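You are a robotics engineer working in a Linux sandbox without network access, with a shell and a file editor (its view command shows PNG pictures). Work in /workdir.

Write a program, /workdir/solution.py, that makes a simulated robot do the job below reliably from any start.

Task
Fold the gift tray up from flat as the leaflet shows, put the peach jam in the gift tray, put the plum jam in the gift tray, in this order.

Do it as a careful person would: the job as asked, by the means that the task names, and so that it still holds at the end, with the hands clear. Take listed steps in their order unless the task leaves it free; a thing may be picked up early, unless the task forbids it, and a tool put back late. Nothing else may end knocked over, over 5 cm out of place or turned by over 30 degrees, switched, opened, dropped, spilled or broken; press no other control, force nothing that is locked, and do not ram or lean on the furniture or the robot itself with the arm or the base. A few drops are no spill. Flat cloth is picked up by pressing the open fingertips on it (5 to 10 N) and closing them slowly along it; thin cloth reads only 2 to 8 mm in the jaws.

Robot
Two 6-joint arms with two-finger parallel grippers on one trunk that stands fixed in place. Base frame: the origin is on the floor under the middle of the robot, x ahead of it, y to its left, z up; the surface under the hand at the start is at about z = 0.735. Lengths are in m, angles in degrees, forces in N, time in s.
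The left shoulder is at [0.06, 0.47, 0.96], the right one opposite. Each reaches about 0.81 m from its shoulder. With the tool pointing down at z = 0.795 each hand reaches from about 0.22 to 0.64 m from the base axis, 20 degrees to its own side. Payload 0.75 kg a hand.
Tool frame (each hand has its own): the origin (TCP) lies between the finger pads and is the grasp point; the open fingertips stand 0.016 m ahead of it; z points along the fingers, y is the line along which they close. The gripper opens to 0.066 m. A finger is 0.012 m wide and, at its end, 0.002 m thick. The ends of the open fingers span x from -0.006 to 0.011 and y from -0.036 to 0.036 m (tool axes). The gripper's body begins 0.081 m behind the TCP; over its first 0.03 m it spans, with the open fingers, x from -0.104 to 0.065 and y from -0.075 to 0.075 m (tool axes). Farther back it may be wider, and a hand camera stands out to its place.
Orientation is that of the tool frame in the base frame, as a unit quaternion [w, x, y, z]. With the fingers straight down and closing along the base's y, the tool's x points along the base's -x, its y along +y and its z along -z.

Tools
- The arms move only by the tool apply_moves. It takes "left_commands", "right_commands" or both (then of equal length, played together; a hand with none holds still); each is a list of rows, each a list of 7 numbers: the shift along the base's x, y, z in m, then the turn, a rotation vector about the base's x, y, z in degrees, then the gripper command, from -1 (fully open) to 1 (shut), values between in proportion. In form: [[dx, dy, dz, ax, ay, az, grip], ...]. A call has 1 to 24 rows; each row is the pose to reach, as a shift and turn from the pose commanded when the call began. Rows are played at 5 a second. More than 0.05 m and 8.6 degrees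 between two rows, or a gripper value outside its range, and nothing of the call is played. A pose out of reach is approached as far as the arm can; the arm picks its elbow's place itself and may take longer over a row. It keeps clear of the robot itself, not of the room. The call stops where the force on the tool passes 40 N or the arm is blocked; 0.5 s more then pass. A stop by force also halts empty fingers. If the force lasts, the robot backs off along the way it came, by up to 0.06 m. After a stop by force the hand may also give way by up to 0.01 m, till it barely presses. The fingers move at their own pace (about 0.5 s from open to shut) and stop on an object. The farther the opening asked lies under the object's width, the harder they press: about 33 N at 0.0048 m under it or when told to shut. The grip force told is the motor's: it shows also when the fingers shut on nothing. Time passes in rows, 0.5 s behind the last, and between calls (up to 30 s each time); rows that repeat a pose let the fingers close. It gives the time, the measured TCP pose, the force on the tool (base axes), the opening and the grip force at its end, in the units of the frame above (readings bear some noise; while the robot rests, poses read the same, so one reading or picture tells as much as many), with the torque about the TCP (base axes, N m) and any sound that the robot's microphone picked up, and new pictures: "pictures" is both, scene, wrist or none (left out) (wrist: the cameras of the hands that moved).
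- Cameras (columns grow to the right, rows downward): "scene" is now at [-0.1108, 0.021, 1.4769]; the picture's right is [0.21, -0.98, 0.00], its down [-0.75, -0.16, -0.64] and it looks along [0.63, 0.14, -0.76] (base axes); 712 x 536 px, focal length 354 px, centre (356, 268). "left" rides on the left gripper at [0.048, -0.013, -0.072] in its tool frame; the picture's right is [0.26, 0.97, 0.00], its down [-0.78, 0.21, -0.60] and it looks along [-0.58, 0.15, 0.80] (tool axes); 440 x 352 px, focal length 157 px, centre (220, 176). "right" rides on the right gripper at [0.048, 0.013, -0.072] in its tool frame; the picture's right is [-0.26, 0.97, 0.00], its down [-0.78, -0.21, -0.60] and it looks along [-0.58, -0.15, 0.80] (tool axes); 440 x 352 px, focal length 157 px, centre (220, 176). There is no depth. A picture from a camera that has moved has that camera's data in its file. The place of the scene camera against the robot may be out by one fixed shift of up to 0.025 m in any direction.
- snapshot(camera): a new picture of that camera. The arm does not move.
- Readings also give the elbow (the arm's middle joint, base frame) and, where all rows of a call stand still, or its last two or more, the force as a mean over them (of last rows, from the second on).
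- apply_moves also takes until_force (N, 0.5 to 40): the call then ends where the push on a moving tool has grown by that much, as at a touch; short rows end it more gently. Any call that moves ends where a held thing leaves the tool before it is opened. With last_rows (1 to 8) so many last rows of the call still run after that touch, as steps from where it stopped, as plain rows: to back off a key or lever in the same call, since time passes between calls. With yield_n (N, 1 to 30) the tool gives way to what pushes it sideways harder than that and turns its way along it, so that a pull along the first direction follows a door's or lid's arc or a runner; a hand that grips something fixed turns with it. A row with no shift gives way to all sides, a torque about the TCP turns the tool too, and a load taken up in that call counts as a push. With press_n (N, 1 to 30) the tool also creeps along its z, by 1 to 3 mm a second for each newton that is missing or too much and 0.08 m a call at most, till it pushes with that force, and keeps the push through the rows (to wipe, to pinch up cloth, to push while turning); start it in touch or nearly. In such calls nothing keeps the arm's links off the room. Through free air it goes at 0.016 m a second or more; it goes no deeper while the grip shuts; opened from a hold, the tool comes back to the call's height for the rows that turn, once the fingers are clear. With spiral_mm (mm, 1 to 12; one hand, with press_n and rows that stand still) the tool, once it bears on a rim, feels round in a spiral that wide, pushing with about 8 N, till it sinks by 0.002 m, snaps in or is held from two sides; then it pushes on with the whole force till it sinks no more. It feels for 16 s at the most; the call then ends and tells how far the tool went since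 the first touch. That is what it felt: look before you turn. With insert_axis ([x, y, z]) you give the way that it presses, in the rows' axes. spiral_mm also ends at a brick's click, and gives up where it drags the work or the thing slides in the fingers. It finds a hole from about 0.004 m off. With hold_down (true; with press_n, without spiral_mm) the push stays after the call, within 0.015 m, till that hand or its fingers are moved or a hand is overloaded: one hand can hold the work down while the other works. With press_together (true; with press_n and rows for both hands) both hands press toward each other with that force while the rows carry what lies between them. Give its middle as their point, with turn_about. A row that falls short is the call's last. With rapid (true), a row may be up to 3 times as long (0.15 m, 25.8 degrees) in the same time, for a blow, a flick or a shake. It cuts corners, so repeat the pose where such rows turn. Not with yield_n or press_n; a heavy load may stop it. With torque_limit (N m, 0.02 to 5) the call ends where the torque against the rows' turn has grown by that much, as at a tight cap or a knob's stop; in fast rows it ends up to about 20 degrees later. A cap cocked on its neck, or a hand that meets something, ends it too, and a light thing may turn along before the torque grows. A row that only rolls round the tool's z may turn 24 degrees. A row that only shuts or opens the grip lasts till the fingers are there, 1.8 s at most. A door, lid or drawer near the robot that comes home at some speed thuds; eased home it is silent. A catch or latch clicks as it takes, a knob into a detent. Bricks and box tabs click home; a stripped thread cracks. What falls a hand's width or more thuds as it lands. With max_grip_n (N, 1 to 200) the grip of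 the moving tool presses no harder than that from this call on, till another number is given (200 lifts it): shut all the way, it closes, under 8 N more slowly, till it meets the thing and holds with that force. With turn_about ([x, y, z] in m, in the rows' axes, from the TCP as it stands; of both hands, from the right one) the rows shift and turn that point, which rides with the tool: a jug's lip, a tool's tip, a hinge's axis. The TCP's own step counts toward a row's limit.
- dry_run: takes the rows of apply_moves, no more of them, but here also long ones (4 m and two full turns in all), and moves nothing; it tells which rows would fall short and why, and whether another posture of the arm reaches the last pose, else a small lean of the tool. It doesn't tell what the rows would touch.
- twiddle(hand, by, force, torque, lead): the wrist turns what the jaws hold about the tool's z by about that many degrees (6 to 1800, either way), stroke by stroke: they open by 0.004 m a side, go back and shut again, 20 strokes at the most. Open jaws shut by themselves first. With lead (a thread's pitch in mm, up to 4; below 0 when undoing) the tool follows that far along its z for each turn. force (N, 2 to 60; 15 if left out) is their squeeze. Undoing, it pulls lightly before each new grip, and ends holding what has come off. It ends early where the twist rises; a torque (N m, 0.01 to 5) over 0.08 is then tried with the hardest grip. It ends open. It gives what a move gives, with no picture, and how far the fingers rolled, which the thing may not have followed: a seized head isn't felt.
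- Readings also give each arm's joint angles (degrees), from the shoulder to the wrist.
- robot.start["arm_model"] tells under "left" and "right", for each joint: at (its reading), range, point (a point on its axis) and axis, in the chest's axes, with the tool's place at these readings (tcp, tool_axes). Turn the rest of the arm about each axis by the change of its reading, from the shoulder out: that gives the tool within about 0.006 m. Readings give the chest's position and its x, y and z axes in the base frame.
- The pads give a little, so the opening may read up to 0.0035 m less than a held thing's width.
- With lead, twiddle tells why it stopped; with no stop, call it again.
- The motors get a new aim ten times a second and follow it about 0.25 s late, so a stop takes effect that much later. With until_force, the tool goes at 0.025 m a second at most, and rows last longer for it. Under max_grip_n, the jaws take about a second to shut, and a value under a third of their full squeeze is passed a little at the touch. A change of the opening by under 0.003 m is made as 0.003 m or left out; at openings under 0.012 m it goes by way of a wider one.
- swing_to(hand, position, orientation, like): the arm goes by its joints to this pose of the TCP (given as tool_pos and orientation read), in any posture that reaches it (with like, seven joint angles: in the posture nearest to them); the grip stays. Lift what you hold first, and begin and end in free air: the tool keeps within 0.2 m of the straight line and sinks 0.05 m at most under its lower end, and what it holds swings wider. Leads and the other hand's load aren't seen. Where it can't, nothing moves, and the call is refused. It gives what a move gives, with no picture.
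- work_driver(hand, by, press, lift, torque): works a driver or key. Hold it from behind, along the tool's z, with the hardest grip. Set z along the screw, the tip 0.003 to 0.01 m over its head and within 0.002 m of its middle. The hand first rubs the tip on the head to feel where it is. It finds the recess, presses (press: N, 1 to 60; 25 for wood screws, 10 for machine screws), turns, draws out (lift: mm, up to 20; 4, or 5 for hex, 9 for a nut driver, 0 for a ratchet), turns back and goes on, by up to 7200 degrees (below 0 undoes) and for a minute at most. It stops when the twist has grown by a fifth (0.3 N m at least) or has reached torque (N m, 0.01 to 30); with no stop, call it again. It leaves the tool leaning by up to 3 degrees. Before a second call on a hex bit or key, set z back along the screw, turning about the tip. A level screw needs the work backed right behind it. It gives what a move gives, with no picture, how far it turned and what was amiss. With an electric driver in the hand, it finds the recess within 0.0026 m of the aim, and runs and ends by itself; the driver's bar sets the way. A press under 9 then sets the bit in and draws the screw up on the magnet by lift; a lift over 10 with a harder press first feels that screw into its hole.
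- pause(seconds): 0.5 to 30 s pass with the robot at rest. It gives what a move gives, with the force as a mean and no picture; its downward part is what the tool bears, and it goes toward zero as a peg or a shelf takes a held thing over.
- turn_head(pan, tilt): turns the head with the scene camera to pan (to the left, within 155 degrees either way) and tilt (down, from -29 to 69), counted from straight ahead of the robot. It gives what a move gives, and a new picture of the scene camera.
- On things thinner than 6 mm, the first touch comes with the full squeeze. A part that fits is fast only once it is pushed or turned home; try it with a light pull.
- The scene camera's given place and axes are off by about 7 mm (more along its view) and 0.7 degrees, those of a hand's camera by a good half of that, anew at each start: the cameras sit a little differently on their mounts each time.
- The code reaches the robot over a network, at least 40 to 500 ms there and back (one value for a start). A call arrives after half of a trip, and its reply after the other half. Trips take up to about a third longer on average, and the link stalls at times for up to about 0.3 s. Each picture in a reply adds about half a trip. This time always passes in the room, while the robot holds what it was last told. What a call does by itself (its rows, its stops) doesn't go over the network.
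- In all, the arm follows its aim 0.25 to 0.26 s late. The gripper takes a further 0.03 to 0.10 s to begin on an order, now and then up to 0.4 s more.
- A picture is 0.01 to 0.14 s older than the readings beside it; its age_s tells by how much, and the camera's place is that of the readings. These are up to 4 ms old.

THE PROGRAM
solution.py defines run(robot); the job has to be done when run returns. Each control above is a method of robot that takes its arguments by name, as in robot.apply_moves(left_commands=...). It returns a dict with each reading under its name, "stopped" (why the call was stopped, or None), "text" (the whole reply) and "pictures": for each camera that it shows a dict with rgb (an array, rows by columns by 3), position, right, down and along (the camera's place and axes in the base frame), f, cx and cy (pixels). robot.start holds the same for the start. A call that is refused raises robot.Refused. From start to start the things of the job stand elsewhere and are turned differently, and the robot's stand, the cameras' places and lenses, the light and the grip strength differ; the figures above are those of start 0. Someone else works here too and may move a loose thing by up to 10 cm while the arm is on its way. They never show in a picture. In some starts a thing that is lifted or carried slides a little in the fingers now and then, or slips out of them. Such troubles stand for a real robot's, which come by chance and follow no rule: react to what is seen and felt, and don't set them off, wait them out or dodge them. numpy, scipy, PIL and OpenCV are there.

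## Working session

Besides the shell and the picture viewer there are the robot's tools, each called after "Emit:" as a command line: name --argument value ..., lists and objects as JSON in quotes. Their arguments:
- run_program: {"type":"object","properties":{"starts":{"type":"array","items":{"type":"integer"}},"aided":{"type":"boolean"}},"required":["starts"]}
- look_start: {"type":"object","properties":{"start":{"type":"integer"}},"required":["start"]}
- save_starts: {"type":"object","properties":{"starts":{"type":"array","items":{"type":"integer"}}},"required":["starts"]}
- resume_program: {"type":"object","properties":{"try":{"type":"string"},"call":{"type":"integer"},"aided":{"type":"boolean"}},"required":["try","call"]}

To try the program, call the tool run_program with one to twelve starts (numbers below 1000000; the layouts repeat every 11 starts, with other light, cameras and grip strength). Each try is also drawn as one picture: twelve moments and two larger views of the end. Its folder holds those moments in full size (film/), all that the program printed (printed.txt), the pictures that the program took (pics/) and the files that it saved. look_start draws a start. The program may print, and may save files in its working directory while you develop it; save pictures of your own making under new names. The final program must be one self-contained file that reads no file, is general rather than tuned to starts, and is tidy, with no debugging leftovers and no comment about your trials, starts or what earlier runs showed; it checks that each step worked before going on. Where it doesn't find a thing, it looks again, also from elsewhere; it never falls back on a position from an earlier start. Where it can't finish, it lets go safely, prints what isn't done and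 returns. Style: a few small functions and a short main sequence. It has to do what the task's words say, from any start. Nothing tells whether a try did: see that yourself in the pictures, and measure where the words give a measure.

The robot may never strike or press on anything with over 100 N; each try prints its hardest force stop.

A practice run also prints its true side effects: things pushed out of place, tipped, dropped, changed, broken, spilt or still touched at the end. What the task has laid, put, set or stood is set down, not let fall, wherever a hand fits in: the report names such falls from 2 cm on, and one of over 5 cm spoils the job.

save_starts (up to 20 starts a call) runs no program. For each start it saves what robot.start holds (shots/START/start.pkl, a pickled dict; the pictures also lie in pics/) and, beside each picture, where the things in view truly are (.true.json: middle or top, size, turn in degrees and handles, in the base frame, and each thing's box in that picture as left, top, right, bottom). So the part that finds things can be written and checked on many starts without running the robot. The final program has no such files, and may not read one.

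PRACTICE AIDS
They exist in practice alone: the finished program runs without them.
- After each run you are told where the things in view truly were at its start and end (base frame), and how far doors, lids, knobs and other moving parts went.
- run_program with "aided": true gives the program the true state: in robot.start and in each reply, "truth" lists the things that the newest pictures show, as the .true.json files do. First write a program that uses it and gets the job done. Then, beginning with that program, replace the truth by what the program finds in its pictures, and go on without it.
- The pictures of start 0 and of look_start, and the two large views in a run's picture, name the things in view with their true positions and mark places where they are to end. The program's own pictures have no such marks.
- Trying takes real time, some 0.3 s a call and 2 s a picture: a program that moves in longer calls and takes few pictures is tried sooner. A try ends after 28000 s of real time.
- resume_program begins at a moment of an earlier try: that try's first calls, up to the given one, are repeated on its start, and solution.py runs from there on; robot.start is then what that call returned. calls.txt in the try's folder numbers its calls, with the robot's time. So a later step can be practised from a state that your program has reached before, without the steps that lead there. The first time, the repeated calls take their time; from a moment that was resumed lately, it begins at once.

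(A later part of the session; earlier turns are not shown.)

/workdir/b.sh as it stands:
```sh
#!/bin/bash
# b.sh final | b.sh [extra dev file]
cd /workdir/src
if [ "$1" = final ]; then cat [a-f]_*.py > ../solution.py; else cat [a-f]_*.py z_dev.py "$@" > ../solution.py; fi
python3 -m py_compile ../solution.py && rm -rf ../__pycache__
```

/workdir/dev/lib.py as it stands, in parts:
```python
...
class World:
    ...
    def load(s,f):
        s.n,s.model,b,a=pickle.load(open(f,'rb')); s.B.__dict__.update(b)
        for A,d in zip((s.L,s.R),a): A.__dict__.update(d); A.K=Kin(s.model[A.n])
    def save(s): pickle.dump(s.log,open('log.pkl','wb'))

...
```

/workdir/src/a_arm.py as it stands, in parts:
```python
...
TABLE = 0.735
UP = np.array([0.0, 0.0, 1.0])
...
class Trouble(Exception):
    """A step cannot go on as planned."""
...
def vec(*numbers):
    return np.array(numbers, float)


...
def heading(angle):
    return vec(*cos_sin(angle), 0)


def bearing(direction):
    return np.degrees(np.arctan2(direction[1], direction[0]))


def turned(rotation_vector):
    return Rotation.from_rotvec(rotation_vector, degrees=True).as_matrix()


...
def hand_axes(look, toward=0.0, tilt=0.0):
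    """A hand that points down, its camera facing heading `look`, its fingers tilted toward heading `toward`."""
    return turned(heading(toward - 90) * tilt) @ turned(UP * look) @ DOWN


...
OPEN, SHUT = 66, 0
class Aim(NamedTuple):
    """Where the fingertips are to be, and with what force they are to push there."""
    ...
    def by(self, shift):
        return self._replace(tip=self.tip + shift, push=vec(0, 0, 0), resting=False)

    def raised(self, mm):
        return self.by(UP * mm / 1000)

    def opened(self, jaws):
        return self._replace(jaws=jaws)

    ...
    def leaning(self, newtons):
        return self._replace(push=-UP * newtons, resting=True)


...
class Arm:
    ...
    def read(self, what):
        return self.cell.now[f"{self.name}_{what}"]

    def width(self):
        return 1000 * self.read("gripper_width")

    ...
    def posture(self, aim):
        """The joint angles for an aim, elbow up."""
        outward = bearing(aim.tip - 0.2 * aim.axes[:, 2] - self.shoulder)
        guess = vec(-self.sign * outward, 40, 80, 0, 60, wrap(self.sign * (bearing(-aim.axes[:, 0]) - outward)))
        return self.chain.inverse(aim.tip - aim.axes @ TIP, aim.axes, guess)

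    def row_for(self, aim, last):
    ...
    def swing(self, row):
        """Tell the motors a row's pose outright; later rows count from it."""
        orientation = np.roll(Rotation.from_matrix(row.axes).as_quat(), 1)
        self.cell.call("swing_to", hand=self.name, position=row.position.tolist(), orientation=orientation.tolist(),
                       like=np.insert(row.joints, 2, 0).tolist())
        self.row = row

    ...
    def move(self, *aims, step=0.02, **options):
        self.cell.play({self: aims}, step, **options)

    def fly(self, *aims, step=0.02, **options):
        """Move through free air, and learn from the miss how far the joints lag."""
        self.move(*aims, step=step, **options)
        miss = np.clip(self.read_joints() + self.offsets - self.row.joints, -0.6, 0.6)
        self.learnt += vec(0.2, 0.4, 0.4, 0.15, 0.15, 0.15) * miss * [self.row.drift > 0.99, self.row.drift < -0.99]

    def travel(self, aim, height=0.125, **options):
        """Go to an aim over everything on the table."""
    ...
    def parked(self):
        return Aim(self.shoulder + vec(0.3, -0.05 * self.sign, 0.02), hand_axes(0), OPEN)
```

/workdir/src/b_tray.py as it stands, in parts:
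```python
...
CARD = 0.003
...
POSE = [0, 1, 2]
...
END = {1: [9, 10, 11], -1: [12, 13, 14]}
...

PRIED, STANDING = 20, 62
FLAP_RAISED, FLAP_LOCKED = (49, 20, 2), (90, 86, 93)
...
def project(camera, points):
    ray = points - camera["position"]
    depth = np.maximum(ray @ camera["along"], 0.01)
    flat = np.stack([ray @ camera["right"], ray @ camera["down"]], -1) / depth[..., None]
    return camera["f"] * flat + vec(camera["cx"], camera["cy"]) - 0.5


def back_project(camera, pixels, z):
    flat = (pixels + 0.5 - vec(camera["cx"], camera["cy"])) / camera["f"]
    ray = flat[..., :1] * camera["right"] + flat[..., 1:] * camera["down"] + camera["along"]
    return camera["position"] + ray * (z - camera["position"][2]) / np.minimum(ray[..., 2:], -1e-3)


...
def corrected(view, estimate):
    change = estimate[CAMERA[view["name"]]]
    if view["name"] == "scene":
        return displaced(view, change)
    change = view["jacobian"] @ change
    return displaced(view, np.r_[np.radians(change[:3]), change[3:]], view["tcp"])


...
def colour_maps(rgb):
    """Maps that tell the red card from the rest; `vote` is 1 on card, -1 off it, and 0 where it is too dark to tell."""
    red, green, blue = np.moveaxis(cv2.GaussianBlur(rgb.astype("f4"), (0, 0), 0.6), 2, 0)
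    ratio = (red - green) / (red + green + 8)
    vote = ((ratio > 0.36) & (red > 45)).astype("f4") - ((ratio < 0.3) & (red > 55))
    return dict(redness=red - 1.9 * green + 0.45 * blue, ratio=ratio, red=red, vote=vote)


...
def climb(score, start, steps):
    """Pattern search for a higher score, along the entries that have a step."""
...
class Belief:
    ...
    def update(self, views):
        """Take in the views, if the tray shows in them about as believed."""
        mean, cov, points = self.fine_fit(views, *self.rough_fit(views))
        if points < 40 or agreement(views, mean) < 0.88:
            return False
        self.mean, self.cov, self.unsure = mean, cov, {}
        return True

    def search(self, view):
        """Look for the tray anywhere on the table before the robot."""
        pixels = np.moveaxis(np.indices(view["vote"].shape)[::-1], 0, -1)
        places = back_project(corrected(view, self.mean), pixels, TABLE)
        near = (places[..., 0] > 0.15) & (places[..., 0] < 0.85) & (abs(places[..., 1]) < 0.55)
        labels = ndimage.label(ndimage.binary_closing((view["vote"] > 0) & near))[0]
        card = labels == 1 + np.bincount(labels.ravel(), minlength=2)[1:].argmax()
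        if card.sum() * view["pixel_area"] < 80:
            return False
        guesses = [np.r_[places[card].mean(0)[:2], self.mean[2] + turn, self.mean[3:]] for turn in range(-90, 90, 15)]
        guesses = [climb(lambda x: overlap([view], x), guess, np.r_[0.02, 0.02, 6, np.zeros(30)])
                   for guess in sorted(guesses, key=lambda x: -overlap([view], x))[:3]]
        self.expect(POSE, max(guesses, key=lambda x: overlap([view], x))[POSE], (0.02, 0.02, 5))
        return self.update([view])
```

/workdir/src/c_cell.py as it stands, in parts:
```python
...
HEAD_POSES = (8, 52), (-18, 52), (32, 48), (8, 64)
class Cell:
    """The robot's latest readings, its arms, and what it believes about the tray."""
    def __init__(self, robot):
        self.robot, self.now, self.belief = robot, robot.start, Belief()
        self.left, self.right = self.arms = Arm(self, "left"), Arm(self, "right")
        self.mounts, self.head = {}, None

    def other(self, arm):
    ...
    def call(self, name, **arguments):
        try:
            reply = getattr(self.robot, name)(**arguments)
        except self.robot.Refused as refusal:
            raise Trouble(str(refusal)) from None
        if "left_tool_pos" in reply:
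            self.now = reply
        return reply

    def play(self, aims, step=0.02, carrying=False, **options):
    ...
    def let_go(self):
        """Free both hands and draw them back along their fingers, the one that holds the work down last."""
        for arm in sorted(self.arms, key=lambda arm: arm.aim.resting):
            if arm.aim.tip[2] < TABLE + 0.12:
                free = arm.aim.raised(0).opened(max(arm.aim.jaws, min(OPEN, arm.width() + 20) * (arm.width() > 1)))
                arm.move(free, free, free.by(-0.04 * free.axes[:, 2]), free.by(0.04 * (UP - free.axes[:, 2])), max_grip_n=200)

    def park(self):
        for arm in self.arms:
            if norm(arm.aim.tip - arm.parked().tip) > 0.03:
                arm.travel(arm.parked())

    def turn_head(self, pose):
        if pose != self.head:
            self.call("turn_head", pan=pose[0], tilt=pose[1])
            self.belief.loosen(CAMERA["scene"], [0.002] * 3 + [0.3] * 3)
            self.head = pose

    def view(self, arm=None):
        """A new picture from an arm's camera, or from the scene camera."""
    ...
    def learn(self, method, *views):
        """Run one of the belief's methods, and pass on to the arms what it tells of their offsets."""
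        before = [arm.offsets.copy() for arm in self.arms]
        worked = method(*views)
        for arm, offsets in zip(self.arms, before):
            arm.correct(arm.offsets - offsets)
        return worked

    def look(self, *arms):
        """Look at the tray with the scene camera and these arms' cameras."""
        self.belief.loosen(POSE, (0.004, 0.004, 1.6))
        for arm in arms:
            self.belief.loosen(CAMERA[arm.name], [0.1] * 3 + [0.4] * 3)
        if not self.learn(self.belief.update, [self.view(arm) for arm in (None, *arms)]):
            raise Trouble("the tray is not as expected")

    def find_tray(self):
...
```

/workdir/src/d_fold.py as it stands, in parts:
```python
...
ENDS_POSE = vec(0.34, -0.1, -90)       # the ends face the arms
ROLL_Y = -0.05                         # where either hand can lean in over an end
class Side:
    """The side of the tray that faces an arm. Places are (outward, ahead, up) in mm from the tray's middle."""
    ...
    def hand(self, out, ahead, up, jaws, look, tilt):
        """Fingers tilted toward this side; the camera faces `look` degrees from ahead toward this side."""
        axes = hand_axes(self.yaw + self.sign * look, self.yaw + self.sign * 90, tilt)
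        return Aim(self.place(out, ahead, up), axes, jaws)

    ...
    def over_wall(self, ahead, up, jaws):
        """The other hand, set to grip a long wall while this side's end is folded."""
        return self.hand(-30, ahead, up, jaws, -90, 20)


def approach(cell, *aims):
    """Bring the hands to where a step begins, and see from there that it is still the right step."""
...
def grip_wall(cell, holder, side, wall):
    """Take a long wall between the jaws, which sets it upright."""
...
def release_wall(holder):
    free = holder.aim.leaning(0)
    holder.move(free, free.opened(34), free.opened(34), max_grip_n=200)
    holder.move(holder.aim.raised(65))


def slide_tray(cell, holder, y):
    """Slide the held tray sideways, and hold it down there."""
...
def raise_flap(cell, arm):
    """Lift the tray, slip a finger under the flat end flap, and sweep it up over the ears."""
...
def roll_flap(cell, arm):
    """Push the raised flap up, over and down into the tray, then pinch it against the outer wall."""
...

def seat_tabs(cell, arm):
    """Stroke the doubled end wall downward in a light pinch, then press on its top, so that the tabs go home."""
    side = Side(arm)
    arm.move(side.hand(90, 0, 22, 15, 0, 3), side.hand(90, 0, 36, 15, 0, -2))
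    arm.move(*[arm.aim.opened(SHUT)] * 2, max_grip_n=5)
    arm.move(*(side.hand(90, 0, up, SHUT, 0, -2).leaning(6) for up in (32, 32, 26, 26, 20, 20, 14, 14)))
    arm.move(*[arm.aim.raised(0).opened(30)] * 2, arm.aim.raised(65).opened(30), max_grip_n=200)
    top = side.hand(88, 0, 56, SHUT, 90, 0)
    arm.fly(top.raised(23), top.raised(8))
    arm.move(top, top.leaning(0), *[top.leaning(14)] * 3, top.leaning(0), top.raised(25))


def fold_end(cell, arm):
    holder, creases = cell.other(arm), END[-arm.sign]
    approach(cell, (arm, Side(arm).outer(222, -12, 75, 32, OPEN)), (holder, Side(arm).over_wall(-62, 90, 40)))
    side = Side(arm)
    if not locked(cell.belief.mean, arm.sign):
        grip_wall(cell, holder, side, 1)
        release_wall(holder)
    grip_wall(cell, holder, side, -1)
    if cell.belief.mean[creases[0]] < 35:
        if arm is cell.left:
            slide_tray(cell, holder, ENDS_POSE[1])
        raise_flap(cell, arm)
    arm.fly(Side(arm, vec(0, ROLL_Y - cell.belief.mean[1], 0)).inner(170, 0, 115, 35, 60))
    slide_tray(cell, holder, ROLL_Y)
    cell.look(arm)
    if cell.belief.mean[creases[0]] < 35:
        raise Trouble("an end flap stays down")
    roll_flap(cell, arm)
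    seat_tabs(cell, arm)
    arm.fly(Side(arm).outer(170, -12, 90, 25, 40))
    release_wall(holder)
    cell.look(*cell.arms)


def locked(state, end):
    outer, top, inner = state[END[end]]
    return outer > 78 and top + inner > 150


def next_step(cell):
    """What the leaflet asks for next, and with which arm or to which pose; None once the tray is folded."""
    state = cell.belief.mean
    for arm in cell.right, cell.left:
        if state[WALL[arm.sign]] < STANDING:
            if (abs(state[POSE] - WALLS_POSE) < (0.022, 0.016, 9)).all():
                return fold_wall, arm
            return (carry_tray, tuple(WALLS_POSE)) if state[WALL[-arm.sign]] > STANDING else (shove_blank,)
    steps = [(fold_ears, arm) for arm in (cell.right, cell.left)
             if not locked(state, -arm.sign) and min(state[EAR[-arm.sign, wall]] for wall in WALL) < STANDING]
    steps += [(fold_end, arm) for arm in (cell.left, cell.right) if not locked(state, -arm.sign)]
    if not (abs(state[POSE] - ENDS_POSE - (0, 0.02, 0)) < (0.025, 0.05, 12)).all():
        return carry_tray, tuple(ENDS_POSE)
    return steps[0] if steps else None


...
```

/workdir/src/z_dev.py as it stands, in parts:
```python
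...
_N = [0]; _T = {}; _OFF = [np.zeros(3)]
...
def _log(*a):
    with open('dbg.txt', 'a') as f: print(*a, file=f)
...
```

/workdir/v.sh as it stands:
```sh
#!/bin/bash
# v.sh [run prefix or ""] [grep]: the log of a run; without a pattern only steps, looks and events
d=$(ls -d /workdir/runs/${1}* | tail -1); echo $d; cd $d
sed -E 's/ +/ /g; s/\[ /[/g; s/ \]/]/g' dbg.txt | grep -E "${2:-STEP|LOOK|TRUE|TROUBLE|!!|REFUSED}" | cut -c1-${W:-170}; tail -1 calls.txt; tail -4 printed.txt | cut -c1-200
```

Emit:
resume_program --try "069_start0" --call 201 --aided true

```text
start 0: the program ran to its end; ended at 399 s after 7 calls; force stops 0; side effects: gift tray front is still touched; picture: runs/070_start0/film.png
truly, at the start (base frame, m): gift tray middle [0.42, -0.012, 0.736], turned -66.0 degrees; peach jam middle [0.559, 0.241, 0.782], turned 71.0 degrees; gift tray inside top [0.423, -0.01, 0.738], turned -66.0 degrees; plum jam middle [0.461, 0.292, 0.782], turned 51.0 degrees; gift tray front wall middle [0.344, -0.047, 0.736], turned to -0.0 degrees (shut 90.0, open 0.0); gift tray right front ear middle [0.393, -0.15, 0.736], turned to -0.0 degrees (shut 90.0, open 0.0); gift tray left front ear middle [0.298, 0.058, 0.736], turned to -0.0 degrees (shut 90.0, open 0.0); gift tray right outer wall middle [0.469, -0.121, 0.736], turned to 0.0 degrees (shut 90.0, open 0.0); gift tray left outer wall middle [0.37, 0.097, 0.736], turned to 0.0 degrees (shut 90.0, open 0.0); gift tray right wall top middle [0.482, -0.148, 0.736], turned to -0.0 degrees (shut 90.0, open 0.0); gift tray back wall middle [0.495, 0.022, 0.736], turned to -0.0 degrees (shut 90.0, open 0.0); gift tray left wall top middle [0.358, 0.124, 0.736], turned to -0.0 degrees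 (shut 90.0, open 0.0); gift tray right inner wall middle [0.494, -0.175, 0.736], turned to -0.0 degrees (shut 90.0, open 0.0); gift tray right back ear middle [0.542, -0.083, 0.736], turned to -0.0 degrees (shut 90.0, open 0.0); gift tray left back ear middle [0.447, 0.126, 0.736], turned to 0.0 degrees (shut 90.0, open 0.0); gift tray left inner wall middle [0.345, 0.151, 0.736], turned to -0.0 degrees (shut 90.0, open 0.0)
truly, at the end (base frame, m): gift tray middle [0.331, -0.046, 0.737], turned -90.0 degrees; peach jam middle [0.559, 0.241, 0.782], turned 71.0 degrees; gift tray inside top [0.335, -0.046, 0.738], turned -90.0 degrees; plum jam middle [0.461, 0.292, 0.782], turned 51.0 degrees; gift tray right wall top middle [0.331, -0.136, 0.79], turned to 79.9 degrees (shut 90.0, open 0.0); gift tray front wall middle [0.274, -0.046, 0.763], turned to 90.1 degrees (shut 90.0, open 0.0); gift tray right inner wall middle [0.331, -0.132, 0.765], turned to 99.2 degrees (shut 90.0, open 0.0); gift tray right outer wall middle [0.331, -0.14, 0.763], turned to 89.5 degrees (shut 90.0, open 0.0); gift tray right back ear middle [0.364, -0.136, 0.762], turned to 89.5 degrees (shut 90.0, open 0.0); gift tray left inner wall middle [0.33, 0.04, 0.764], turned to 95.3 degrees (shut 90.0, open 0.0); gift tray left wall top middle [0.33, 0.044, 0.79], turned to 83.9 degrees (shut 90.0, open 0.0); gift tray left outer wall middle [0.33, 0.048, 0.763], turned to 89.5 degrees (shut 90.0, open 0.0); gift tray left back ear middle [0.362, 0.044, 0.762], turned to 89.5 degrees (shut 90.0, open 0.0); gift tray back wall middle [0.388, -0.046, 0.763], turned to 89.1 degrees (shut 90.0, open 0.0); small jam board middle [0.51, 0.267, 0.741], turned 63.0 degrees
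truly, parts that move: gift tray front wall turns from 90 (shut) to 0 (open) degrees: -0 at the start, -0 to 153.8 on the way, 90.1 at the end; gift tray right front ear turns from 90 (shut) to 0 (open) degrees: -0 at the start, -55.1 to 138.7 on the way, 89.5 at the end; gift tray left front ear turns from 90 (shut) to 0 (open) degrees: -0 at the start, -55.1 to 137.7 on the way, 89.5 at the end; gift tray right outer wall turns from 90 (shut) to 0 (open) degrees: 0 at the start, 0 to 90.5 on the way, 89.5 at the end; gift tray left outer wall turns from 90 (shut) to 0 (open) degrees: 0 at the start, 0 to 90.5 on the way, 89.5 at the end; gift tray right wall top turns from 90 (shut) to 0 (open) degrees: -0 at the start, -0.1 to 99.4 on the way, 79.9 at the end; gift tray back wall turns from 90 (shut) to 0 (open) degrees: -0 at the start, -0 to 146.8 on the way, 89.1 at the end; gift tray left wall top turns from 90 (shut) to 0 (open) degrees: -0 at the start, -0 to 88.7 on the way, 83.9 at the end
```

```bash
W=400 /workdir/v.sh "" "." | sed -E 's/ [e][+-]+:-?[0-9]+//g'
```

```text
/workdir/runs/070_start0
 #202 r run [90 0 22] d [0 0 -2] F13 w15.2 | (331 -46 -89) w+:88 w-:90 o+:90 t+:70 i+:108 o-:90 t-:84 i-:95
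 #203 r run [90 0 22] d [0 -1 -2] F10 w8.4 | (331 -46 -90) w+:88 w-:90 o+:90 t+:71 i+:109 o-:90 t-:84 i-:95
 #204 r run [90 0 20] d [0 -1 0] F16 w8.4 | (331 -46 -90) w+:88 w-:90 o+:90 t+:71 i+:109 o-:90 t-:84 i-:95
 #205 r run [90 0 16] d [0 0 4] F22 w8.4 | (331 -46 -90) w+:88 w-:90 o+:90 t+:72 i+:108 o-:90 t-:84 i-:95
 #206 r run [90 0 12] d [-1 0 7] F29 w8.4 | (331 -46 -90) w+:88 w-:90 o+:90 t+:73 i+:108 o-:90 t-:84 i-:95
 #207 !! heard: click, click
 #207 r run [90 0 8] d [-1 0 10] F36 w8.4 | (331 -46 -90) w+:88 w-:90 o+:90 t+:80 i+:101 o-:90 t-:84 i-:95
 #208 r run [90 0 73] d [1 -1 -2] F7 w30.4 | (331 -46 -90) w+:89 w-:90 o+:90 t+:80 i+:99 o-:90 t-:84 i-:95
208 399.1 s apply_moves
```

```bash
cd /workdir; cat > /tmp/t.py <<'EOF'
exec(open('/workdir/src/a_arm.py').read()); exec(open('/workdir/src/b_tray.py').read())
import pickle,json
from PIL import Image
np.set_printoptions(precision=2,suppress=True,linewidth=200)
def chroma(pic):
    L=np.log(cv2.GaussianBlur(pic['rgb'].astype('f4'),(0,0),0.7)+6)
    g=np.mgrid[.25:.65:.01,-.2:.35:.01].reshape(2,-1).T; P=np.c_[g,np.full(len(g),TABLE)]; p=project(pic,P); H,W=L.shape[:2]
    ok=((P-pic['position'])@pic['along']>.02)&(p>0).all(1)&(p<(W-1,H-1)).all(1); c=L[p[ok,1].astype(int),p[ok,0].astype(int)]
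    c=c[(c[:,0]>np.log(60))&(c[:,0]-c[:,1]<.55)]
    ref=np.median(c,0); D=L-ref
    return np.dstack([D[...,0]-D[...,1],D[...,1]-D[...,2],D[...,1]]),np.exp(ref)
tiles=[]
for n in range(20):
    s=pickle.load(open(f'/workdir/shots/{n}/start.pkl','rb')); T={q['name']:q for q in json.load(open(f'/workdir/shots/{n}/pics/000_scene.true.json'))['things']}
    for cam in('scene','left'):
        pic=s['pictures'][cam]; C,ref=chroma(pic)
        c=(vec(*T['peach jam']['centre'])+vec(*T['plum jam']['centre']))/2; p=project(pic,c).astype(int); k=45 if cam=='scene' else 70
        if cam=='left' and n not in(0,1,2,3,4,6,7,8,9,10): continue
        if cam=='scene' and n>=10 and n not in (11,13,14,16,17): continue
        vis=np.dstack([C[...,0]*250+128,C[...,1]*120+128,C[...,0]*0+128]).clip(0,255).astype('u1')
        lid=(C[...,0]<-.08)&(C[...,1]>.1)&(C[...,2]>-1.2); pe=(C[...,0]>.12)&(C[...,1]>.3)&(C[...,2]>-1); pl=(C[...,0]>.2)&(C[...,1]<-.65)
        o=pic['rgb']//2; o[lid]=(0,255,0); o[pe]=(255,128,0); o[pl]=(255,0,255)
        o=np.pad(o,((200,200),(200,200),(0,0))); p=p.clip(-100,700)+200
        t=o[p[1]-k:p[1]+k,p[0]-k:p[0]+k]
        if t.shape[:2]==(2*k,2*k): tiles.append((cam,cv2.resize(t,(200,200),interpolation=cv2.INTER_NEAREST)))
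lg=pickle.load(open('/workdir/runs/068_start0/log.pkl','rb'))
for r in lg:
    if 'left' in r['pictures'] and r['n']<226:
        pic=r['pictures']['left']; C,ref=chroma(pic)
        lid=(C[...,0]<-.08)&(C[...,1]>.1)&(C[...,2]>-1.2); pe=(C[...,0]>.12)&(C[...,1]>.3)&(C[...,2]>-1); pl=(C[...,0]>.2)&(C[...,1]<-.65)
        o=pic['rgb']//2; o[lid]=(0,255,0); o[pe]=(255,128,0); o[pl]=(255,0,255); tiles.append(('z',o[0:200,130:330])); print(ref,C[115,228],C[70,228])
tiles=[t for c,t in sorted(tiles,key=lambda t:t[0])]
while len(tiles)%6: tiles.append(tiles[0]*0)
Image.fromarray(np.vstack([np.hstack(tiles[i:i+6]) for i in range(0,len(tiles),6)])).save('/tmp/v/a.png')
print(T['peach jam'])
EOF
cd /tmp; python3 /tmp/t.py
```

```text
[180.91 137.22  82.28] [ 0.32  0.83 -0.47] [-0.01 -0.07 -0.13]
[172.   130.17  77.42] [-0.15  0.26  0.31] [ 0.25  0.74 -0.15]
[186.86 141.62  84.65] [ 0.3   0.86 -0.24] [ 0.06  0.01 -0.2 ]
[170.87 128.81  76.68] [ 0.29  0.96 -0.23] [ 0.05 -0.   -0.17]
{'name': 'peach jam', 'centre': [0.389, 0.352, 0.782], 'size': [0.05, 0.05, 0.071], 'yaw': -138.0, 'tilt': 0, 'foot_top_z': [0.747, 0.818], 'box': [201, 317, 230, 349]}
```

View /tmp/v/a.png

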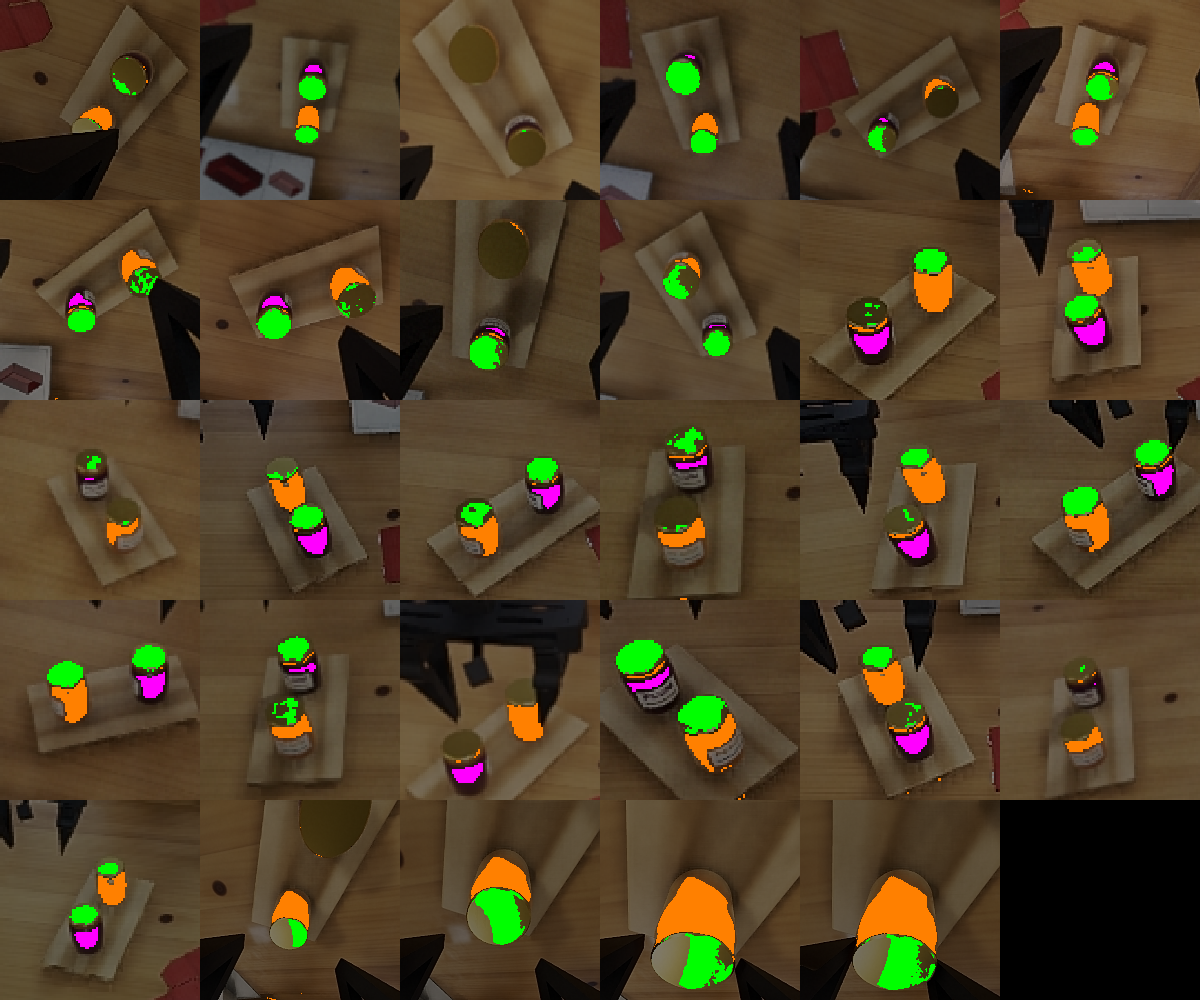

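```bash
cd /workdir/src; cat > e_jar.py <<'EOF'

# ---------------------------------------------------------------- the jars

JAR_RADIUS, JAR_HEIGHT, BOARD = 0.025, 0.071, 0.012
GRIP_DEPTH = 0.032                     # how far under the lid's top the fingertips go
SPOTS = {"peach": 38, "plum": -38}     # mm along the tray


def jar_maps(view):
    """Where a picture shows gold lid, either jam, white label or the dark robot, judged against the table's colour."""
    logs = np.log(cv2.GaussianBlur(view["rgb"].astype("f4"), (0, 0), 0.7) + 6)
    places = back_project(view, pixel_grid(view), TABLE)
    wood = (abs(places[..., :2] - (0.45, 0.05)) < (0.22, 0.35)).all(-1) & (view["vote"] < 0)
    if wood.sum() < 200:
        raise Trouble("the table is not in view")
    red, green, blue = np.moveaxis(logs - np.median(logs[wood], 0), 2, 0)
    warm, yellow = red - green, green - blue
    lid = (0.35 * yellow - warm > 0.12) & (yellow > -0.2) & (green > -1.5)
    return dict(lid=lid, peach=(warm > 0.1) & (warm < 0.65) & (yellow > 0.3) & (green > -1.3) & ~lid,
                plum=(warm > 0.1) & (yellow < -0.8), label=(warm < -0.1) & (yellow < -0.3) & (green > -0.6), dark=red < -1.3)


def jar_mask(view, top, upper, lower, radius=JAR_RADIUS):
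    """The pixels of a standing jar between two depths under its top."""
    ring = np.array([top + radius * heading(angle) for angle in range(0, 360, 15)])
    points, mask = np.r_[ring - upper * UP, ring - lower * UP], np.zeros(view["vote"].shape, "u1")
    if ((points - view["position"]) @ view["along"]).min() > 0.01:
        cv2.fillConvexPoly(mask, cv2.convexHull(np.round(project(view, points) * 16).astype("i4")), 1, shift=4)
    return mask.view(bool)


def spot_jar(view, kind, rise=0):
    """The middle of the lid of that standing jar in a picture, or None; its height is fitted in steps of `rise`."""
    maps = jar_maps(view)
    lid_vote = np.where(maps["lid"], 1, np.where(maps["dark"], 0, -1))
    body_vote = np.where(maps[kind] | maps["label"], 1, np.where(maps["dark"] | maps["lid"], 0, -1))

    def parts(top):
        return jar_mask(view, top, 0, 0), jar_mask(view, top, 0.012, 0.05) & ~jar_mask(view, top, 0, 0.012)

    def score(top):
        lid, body = parts(top)
        return lid_vote[lid].sum() + 0.5 * body_vote[body].sum()

    labels, count = ndimage.label(ndimage.binary_opening(maps["lid"]))
    found = []
    for middle in ndimage.center_of_mass(labels > 0, labels, range(1, count + 1)):
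        top = back_project(view, np.array(middle[::-1]), TABLE + BOARD / 2 + JAR_HEIGHT)
        if (abs(top[:2] - (0.47, 0.05)) < (0.28, 0.45)).all() and maps["lid"][parts(top)[0]].sum() > 0.3 * parts(top)[0].sum() > 0:
            top = climb(score, top, vec(0.004, 0.004, 0))
            if rise:
                ray = (top - view["position"]) / (top - view["position"])[2]
                frame = np.c_[np.eye(3)[:, :2], ray]
                top = top + frame @ climb(lambda x: score(top + frame @ x), np.zeros(3), vec(0.002, 0.002, rise))
            lid, body = parts(top)
            own, other = (maps[name][body].sum() for name in sorted(SPOTS, key=kind.__ne__))
            if maps["lid"][lid].mean() > 0.55 and own > max(other, 0.04 * body.sum()):
                found.append((maps["lid"][lid].mean() + own / body.sum(), *top))
    return np.array(max(found)[1:]) if found else None


def jar_aim(arm, top, above=0):
    """The fingers round a jar, tilted away from the shoulder to reach far."""
    outward = bearing(top - arm.shoulder)
    return Aim(top + 0.004 * heading(outward) - GRIP_DEPTH * UP, hand_axes(outward, outward, 20), OPEN).raised(above)


def find_jar(cell, kind):
    """Look for a jar with the scene camera, and failing that with the hand's camera from above."""
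    arm = cell.left
    cell.park()
    for pose in HEAD_POSES:
        cell.turn_head(pose)
        if (top := spot_jar(corrected(cell.view(), cell.belief.mean), kind)) is not None:
            return top
    for place in (0.45, 0.3), (0.4, 0.1), (0.55, 0.2):
        arm.travel(jar_aim(arm, vec(*place, TABLE + 0.23)))
        if (top := spot_jar(corrected(cell.view(arm), cell.belief.mean), kind)) is not None:
            return top
    raise Trouble(f"the {kind} jam is not to be seen")


def in_tray(cell, top):
    x, y, yaw = cell.belief.mean[POSE]
    return (abs((top - vec(x, y, 0)) @ turned(UP * yaw))[:2] < (0.07, 0.04)).all()


def pick_jar(cell, kind, top):
    arm = cell.left
    for _ in range(4):
        arm.travel(jar_aim(arm, top, 65).by(-0.02 * heading(bearing(top - arm.shoulder))))
        before, top = top, spot_jar(corrected(cell.view(arm), cell.belief.mean), kind, 0.004)
        if top is None:
            raise Trouble(f"the {kind} jam is gone")
        if norm(top - before) < 0.015:
            break
    arm.fly(jar_aim(arm, top, 50), jar_aim(arm, top))
    arm.move(*[arm.aim.opened(SHUT)] * 3, max_grip_n=200)
    if not holds_jar(arm):
        raise Trouble(f"the {kind} jam was missed")


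def holds_jar(arm):
    return arm.aim.jaws == SHUT and arm.width() > 35


def set_down(arm, aim):
    """Lower the held jar till it stands, and let go of it."""
    aim = aim.opened(SHUT)
    arm.move(aim.raised(15), carrying=True)
    arm.move(aim, aim.raised(-2).leaning(0), aim.raised(-2).leaning(3), step=0.005, carrying=True)
    arm.move(*[arm.aim.opened(64)] * 3)
    arm.move(aim.raised(20).opened(64), aim.raised(70).opened(64))


def pack_jar(cell, kind):
    arm = cell.left
    cell.find_tray()
    top = find_jar(cell, kind)
    if not in_tray(cell, top):
        pick_jar(cell, kind, top)
        grip = arm.aim

        def spot(above):
            x, y, yaw = cell.belief.mean[POSE]
            return jar_aim(arm, vec(x, y, TABLE + CARD + JAR_HEIGHT) + SPOTS[kind] / 1000 * heading(yaw), above).opened(SHUT)

        try:
            arm.travel(spot(72), height=0.135, carrying=True)
            cell.look(arm)
            arm.move(spot(70), carrying=True)
            set_down(arm, spot(0))
        finally:
            if holds_jar(arm):
                arm.travel(grip.raised(40), height=0.135, carrying=True)
                set_down(arm, grip)
        cell.find_tray()
        if not in_tray(cell, find_jar(cell, kind)):
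            raise Trouble(f"the {kind} jam is not in the tray")

EOF
python3 - <<'EOF'
p='/workdir/src/b_tray.py'; s=open(p).read()
s=s.replace('''        pixels = np.moveaxis(np.indices(view["vote"].shape)[::-1], 0, -1)
        places = back_project(corrected(view, self.mean), pixels, TABLE)
''','''        places = back_project(corrected(view, self.mean), pixel_grid(view), TABLE)
''').replace('''def back_project(''','''def pixel_grid(view):
    return np.moveaxis(np.indices(view["rgb"].shape[:2])[::-1], 0, -1)


def back_project(''')
open(p,'w').write(s)
EOF
cat > /tmp/t.py <<'EOF'
import glob
for f in sorted(glob.glob('/workdir/src/[a-e]_*.py')): exec(open(f).read())
import pickle,json,time
np.set_printoptions(precision=1,suppress=True,linewidth=200)
t0=time.time()
for n in range(20):
    s=pickle.load(open(f'/workdir/shots/{n}/start.pkl','rb')); T={q['name']:q for q in json.load(open(f'/workdir/shots/{n}/pics/000_scene.true.json'))['things']}
    out=[]
    for cam in('scene','left'):
        v=dict(s['pictures'][cam]); v.update(colour_maps(v['rgb']))
        for k in SPOTS:
            try: t=spot_jar(v,k)
            except Trouble: t=None
            out.append(None if t is None else np.round((t-T[k+' jam']['centre'])[:2]*1000).astype(int))
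    print(n,*out)
print(time.time()-t0)
lg=pickle.load(open('/workdir/runs/068_start0/log.pkl','rb'))
for r in lg:
    if 'left' in r['pictures'] and r['n']<223:
        v=dict(r['pictures']['left']); v.update(colour_maps(v['rgb'])); t=spot_jar(v,'peach',.004); print(t*1000)
EOF
cd /tmp; python3 /tmp/t.py
```

```text
0 [5 3] [1 1] None None
1 [18 19] [20 21] [ 3 21] [ 1 13]
2 [10 -4] None None None
3 [-5  7] [-1  9] [ 10 -11] None
4 [  0 -16] [ -2 -14] [19 20] None
5 [11 20] [ 9 23] None None
6 [ -4 -19] [ -1 -17] [  6 -13] [  4 -11]
7 [ 20 -23] [ 18 -17] [-19   3] [-20   8]
8 [39  6] [42  4] [-2 14] [-1 11]
9 [14 11] [12 14] None [ 2 -8]
10 [-21 -28] [-22 -31] [9 3] None
11 None None None None
12 [ 2 32] [ 6 34] [-4 14] [-2 11]
13 [ 0 23] [ 3 24] [4 3] None
14 [2 9] [4 9] [ 16 -14] [12 -6]
15 [11 15] [13 20] [13 12] [6 9]
16 None None None None
17 [ 0 11] [3 6] [ 0 -9] None
18 [-16 -11] [-13  -7] [-4  4] [-9  9]
19 [  8 -29] [  9 -27] [ 1 20] [ 3 17]
6.856396913528442
[574.7 243.6 792. ]
[570.7 244.  802. ]
[570.  242.3 805. ]
```

```bash
cat > /tmp/t2.py <<'EOF'
import glob
for f in sorted(glob.glob('/workdir/src/[a-e]_*.py')): exec(open(f).read())
import pickle,json,time
from PIL import Image
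np.set_printoptions(precision=2,suppress=True,linewidth=200)
tiles=[]
for n,cam in((2,'scene'),(11,'scene'),(16,'scene'),(0,'left'),(3,'left'),(4,'left'),(9,'left'),(17,'left')):
    s=pickle.load(open(f'/workdir/shots/{n}/start.pkl','rb')); T={q['name']:q for q in json.load(open(f'/workdir/shots/{n}/pics/000_scene.true.json'))['things']}
    v=dict(s['pictures'][cam]); v.update(colour_maps(v['rgb'])); m=jar_maps(v)
    c=(vec(*T['peach jam']['centre'])+vec(*T['plum jam']['centre']))/2; p=project(v,c).astype(int)+200; k=40 if cam=='scene' else 70
    o=v['rgb']//2; o[m['dark']]=(0,0,120); o[m['lid']]=(0,255,0); o[m['peach']]=(255,128,0); o[m['plum']]=(255,0,255); o[m['label']]=255
    tiles.append(np.vstack([cv2.resize(np.pad(q,((200,200),(200,200),(0,0)))[p[1]-k:p[1]+k,p[0]-k:p[0]+k],(170,170),interpolation=cv2.INTER_NEAREST) for q in(v['rgb'],o)]))
    if cam=='scene':
        logs=np.log(cv2.GaussianBlur(v['rgb'].astype('f4'),(0,0),.7)+6); pl=back_project(v,pixel_grid(v),TABLE); wood=(abs(pl[..., :2] - (0.45, 0.05)) < (0.22, 0.35)).all(-1) & (v["vote"] < 0)
        D=logs-np.median(logs[wood],0); y=(D[...,1]-D[...,2])[p[1]-240:p[1]-160,p[0]-240:p[0]-160]; w=(D[...,0]-D[...,1])[p[1]-240:p[1]-160,p[0]-240:p[0]-160]
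        print(n,np.exp(np.median(logs[wood],0)),np.sort(y.ravel())[[0,10,30,60,100]],np.sort((.35*y-w).ravel())[::-1][[0,50,100,200,300,500,1000]])
Image.fromarray(np.hstack(tiles)).save('/tmp/v/a.png')
EOF
cd /tmp; python3 /tmp/t2.py
```

```text
2 [203.49 158.85 100.66] [-0.67 -0.57 -0.41 -0.37 -0.33] [0.22 0.19 0.17 0.12 0.06 0.05 0.04]
11 [225.18 185.02 122.16] [-0.88 -0.86 -0.81 -0.72 -0.58] [0.16 0.13 0.12 0.1  0.06 0.03 0.01]
16 [197.97 159.41 108.02] [-0.67 -0.56 -0.41 -0.32 -0.28] [0.19 0.18 0.17 0.12 0.06 0.03 0.02]
```

View /tmp/v/a.png

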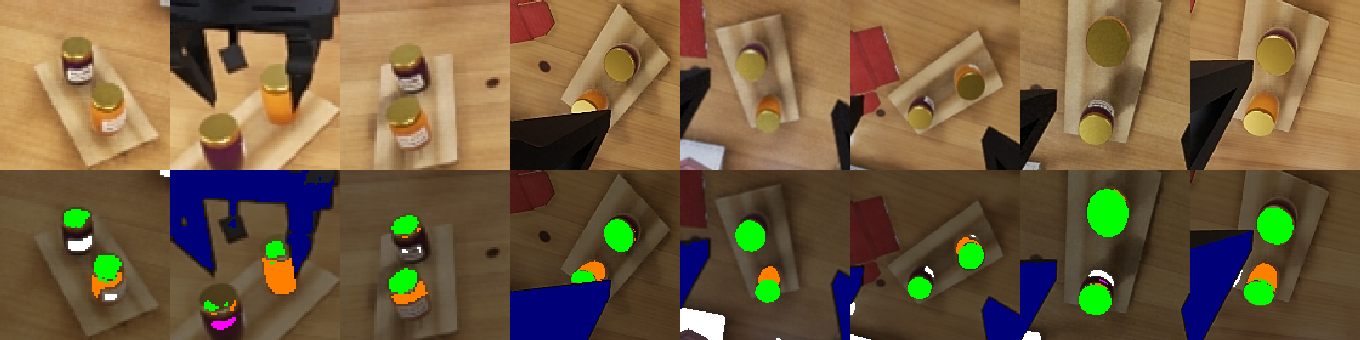

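```bash
cd /workdir/src; python3 - <<'EOF'
p='/workdir/src/e_jar.py'; s=open(p).read()
s=s.replace('''(0.35 * yellow - warm > 0.12)''','''(0.35 * yellow - warm > 0.095)''')
s=s.replace('''plum=(warm > 0.1) & (yellow < -0.8), label=(warm < -0.1) & (yellow < -0.3) & (green > -0.6), dark=red < -1.3)''','''plum=(warm > 0.03) & (warm + yellow < -0.12) & (green < -0.6),
                label=(warm < -0.08) & (yellow < -0.2) & (green > -0.6), dark=red < -1.3)''')
s=s.replace('''(warm > 0.1) & (warm < 0.65) & (yellow > 0.3)''','''(warm > 0.07) & (warm < 0.65) & (yellow > 0.22)''')
s=s.replace('''            cell.look(arm)
            arm.move(spot(70)''','''            cell.look(arm, past=spot_top(arm))
            arm.move(spot(70)''')
s=s.replace('''cell.look(arm, past=spot_top(arm))''','''cell.look(arm, past=arm.aim.tip + GRIP_DEPTH * UP)''')
open(p,'w').write(s)
p='/workdir/src/c_cell.py'; s=open(p).read()
s=s.replace('''    def look(self, *arms):
        """Look at the tray with the scene camera and these arms' cameras."""
''','''    def look(self, *arms, past=None):
        """Look at the tray with the scene camera and these arms' cameras, past a jar whose top is given."""
''').replace('''        if not self.learn(self.belief.update, [self.view(arm) for arm in (None, *arms)]):
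''','''        views = [self.view(arm) for arm in (None, *arms)]
        for view in views if past is not None else ():
            jar = jar_mask(corrected(view, self.belief.mean), past, -0.006, JAR_HEIGHT + 0.006, JAR_RADIUS + 0.008)
            view.update(colour_maps(view["rgb"] * ~jar[..., None]))
        if not self.learn(self.belief.update, views):
''').replace('''        self.mounts, self.head = {}, None
''','''        self.mounts, self.head, self.clicks, self.clicked = {}, None, 0, set()
''').replace('''            self.now = reply
''','''            self.now = reply
        self.clicks += reply["text"].count("click")
''')
open(p,'w').write(s)
p='/workdir/src/d_fold.py'; s=open(p).read()
a=s.index('def seat_tabs'); b=s.index('def fold_end')
s=s[:a]+'''def seat_tabs(cell, arm, pinch):
    """Squeeze the doubled end wall to bring the tabs over their slots, then stroke it downward in a lighter pinch."""
    side = Side(arm)
    arm.move(side.hand(90, 0, max(20, 1000 * (arm.aim.tip[2] - TABLE)), 18, 0, 3), side.hand(90, 0, 26, 18, 0, 0))
    arm.move(*[arm.aim.opened(SHUT)] * 3, max_grip_n=18)
    arm.move(*[arm.aim] * 2, max_grip_n=pinch)
    arm.move(*(side.hand(90, 0, up, SHUT, 0, 0).leaning(1.3 * pinch) for up in (24, 20, 20, 16, 16, 12, 12)))
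    arm.move(*[arm.aim.raised(0).opened(24)] * 2, max_grip_n=200)


def press_ridge(arm):
    top = Side(arm).hand(88, 0, 56, SHUT, 90, 0)
    arm.fly(arm.aim.raised(65), top.raised(23), top.raised(8))
    arm.move(top, top.leaning(0), *[top.leaning(14)] * 3, top.leaning(0), top.raised(25))


'''+s[b:]
a=s.index('def fold_end'); b=s.index('def locked')
s=s[:a]+'''def fold_end(cell, arm):
    holder, end = cell.other(arm), -arm.sign
    approach(cell, (arm, Side(arm).outer(222, -12, 75, 32, OPEN)), (holder, Side(arm).over_wall(-62, 90, 40)))
    side, clicks = Side(arm), cell.clicks
    if not closed(cell, end) and not closed(cell, -end):
        grip_wall(cell, holder, side, 1)
        release_wall(holder)
    grip_wall(cell, holder, side, -1)
    if cell.belief.mean[END[end][0]] < RAISED:
        if arm is cell.left:
            slide_tray(cell, holder, ENDS_POSE[1])
        raise_flap(cell, arm)
    arm.fly(Side(arm, vec(0, ROLL_Y - cell.belief.mean[1], 0)).inner(170, 0, 115, 35, 60))
    slide_tray(cell, holder, ROLL_Y)
    cell.look(arm)
    if cell.belief.mean[END[end][0]] < RAISED:
        raise Trouble("an end flap stays down")
    if closed(cell, end):
        arm.fly(Side(arm).hand(90, 0, 85, 30, 0, 0), Side(arm).hand(90, 0, 26, 30, 0, 0))
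    else:
        roll_flap(cell, arm)
    for pinch in 6, 9, 12:
        seat_tabs(cell, arm, pinch)
        if cell.clicks > clicks:
            cell.clicked.add(end)
            break
    press_ridge(arm)
    arm.fly(Side(arm).outer(170, -12, 90, 25, 40))
    release_wall(holder)
    cell.look(*cell.arms)


def closed(cell, end):
    outer, top, inner = cell.belief.mean[END[end]]
    return outer > 78 and top + inner > 150


'''+s[s.index('def next_step'):]
s=s.replace('''if not locked(state, -arm.sign) and min(''','''if not closed(cell, -arm.sign) and min(''').replace('''for arm in (cell.left, cell.right) if not locked(state, -arm.sign)]''','''for arm in (cell.left, cell.right)
              if not (closed(cell, -arm.sign) and -arm.sign in cell.clicked)]''')
open(p,'w').write(s)
p='/workdir/src/b_tray.py'; s=open(p).read()
s=s.replace('PRIED, STANDING = 20, 62','PRIED, RAISED, STANDING = 20, 35, 62'); open(p,'w').write(s)
EOF
cat > f_main.py <<'EOF'

# ---------------------------------------------------------------- the job

def attempt(cell, task, *arguments):
    """Do a task, beginning anew with the hands clear after any trouble."""
    for _ in range(6):
        try:
            task(cell, *arguments)
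            return True
        except Trouble as trouble:
            print("Beginning anew:", trouble)
            with suppress(Trouble):
                cell.let_go()
    return False


def run(robot):
    cell = Cell(robot)
    for arm in cell.arms:
        arm.swing(arm.row_for(arm.parked(), arm.row._replace(joints=arm.posture(arm.parked()))))
    job = [("fold the gift tray", fold_tray),
           ("put the peach jam in the tray", pack_jar, "peach"),
           ("put the plum jam in the tray", pack_jar, "plum")]
    while job and attempt(cell, *job[0][1:]):
        job.pop(0)
    with suppress(Trouble):
        cell.park()
    print("Not done: " + "; ".join(step[0] for step in job) if job else "All done.")
EOF
cat >> z_dev.py <<'EOF'
_spot0 = spot_jar
def spot_jar(view, kind, rise=0):
    t = _spot0(view, kind, rise); g = _T.get(kind + ' jam', {})
    _Im.fromarray(view['rgb']).save('j%03d_%s.png' % (_N[0], view['name']))
    _log(' JAR #%d' % _N[0], kind, view['name'], None if t is None else np.round(t * 1000).astype(int), 'true', g.get('centre'), 'tilt', g.get('tilt'))
    return t
EOF
sed -i 's/STEP|LOOK|TRUE|TROUBLE|!!|REFUSED/STEP|LOOK|TRUE|TROUBLE|!!|REFUSED|JAR/' /workdir/v.sh; /workdir/b.sh; cd /tmp; python3 /tmp/t.py | head -21 | tr '\n' '|'
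```

```text
0 [3 3] [ 3 -1] [-96  64] None|1 [19 20] [19 19] [ 4 19] [ 0 13]|2 [ 6 -4] [ 6 -4] [6 1] [-2  0]|3 [-5 10] [-2  6] [ 11 -12] [ 6 -7]|4 [ -3 -17] [ -4 -14] [19 20] [15 16]|5 [12 21] [ 9 26] None None|6 [ -5 -20] [ -1 -20] [  5 -12] [  4 -10]|7 [ 17 -22] [ 18 -20] [-21   2] [-20   9]|8 [41  8] [42  3] [-1 14] [-2 10]|9 [13 10] [14 13] [-1 -6] [ 3 -8]|10 [-21 -29] [-23 -31] [9 3] [12 -2]|11 None None [ 2 11] None|12 [ 3 29] [ 6 31] [-3 14] [-2 10]|13 [ 1 22] [ 3 24] [2 1] [0 4]|14 [2 9] [4 7] [ 16 -12] [12 -9]|15 [ 8 15] [13 20] [10 13] [5 8]|16 [-5 30] [-13  27] None None|17 [-1  7] [ 2 12] [ 3 -9] [  0 -10]|18 [-16 -10] [-14  -5] [-7  3] [-8  9]|19 [  6 -29] [  9 -28] [ 0 21] [ 3 16]|7.082981824874878|
```

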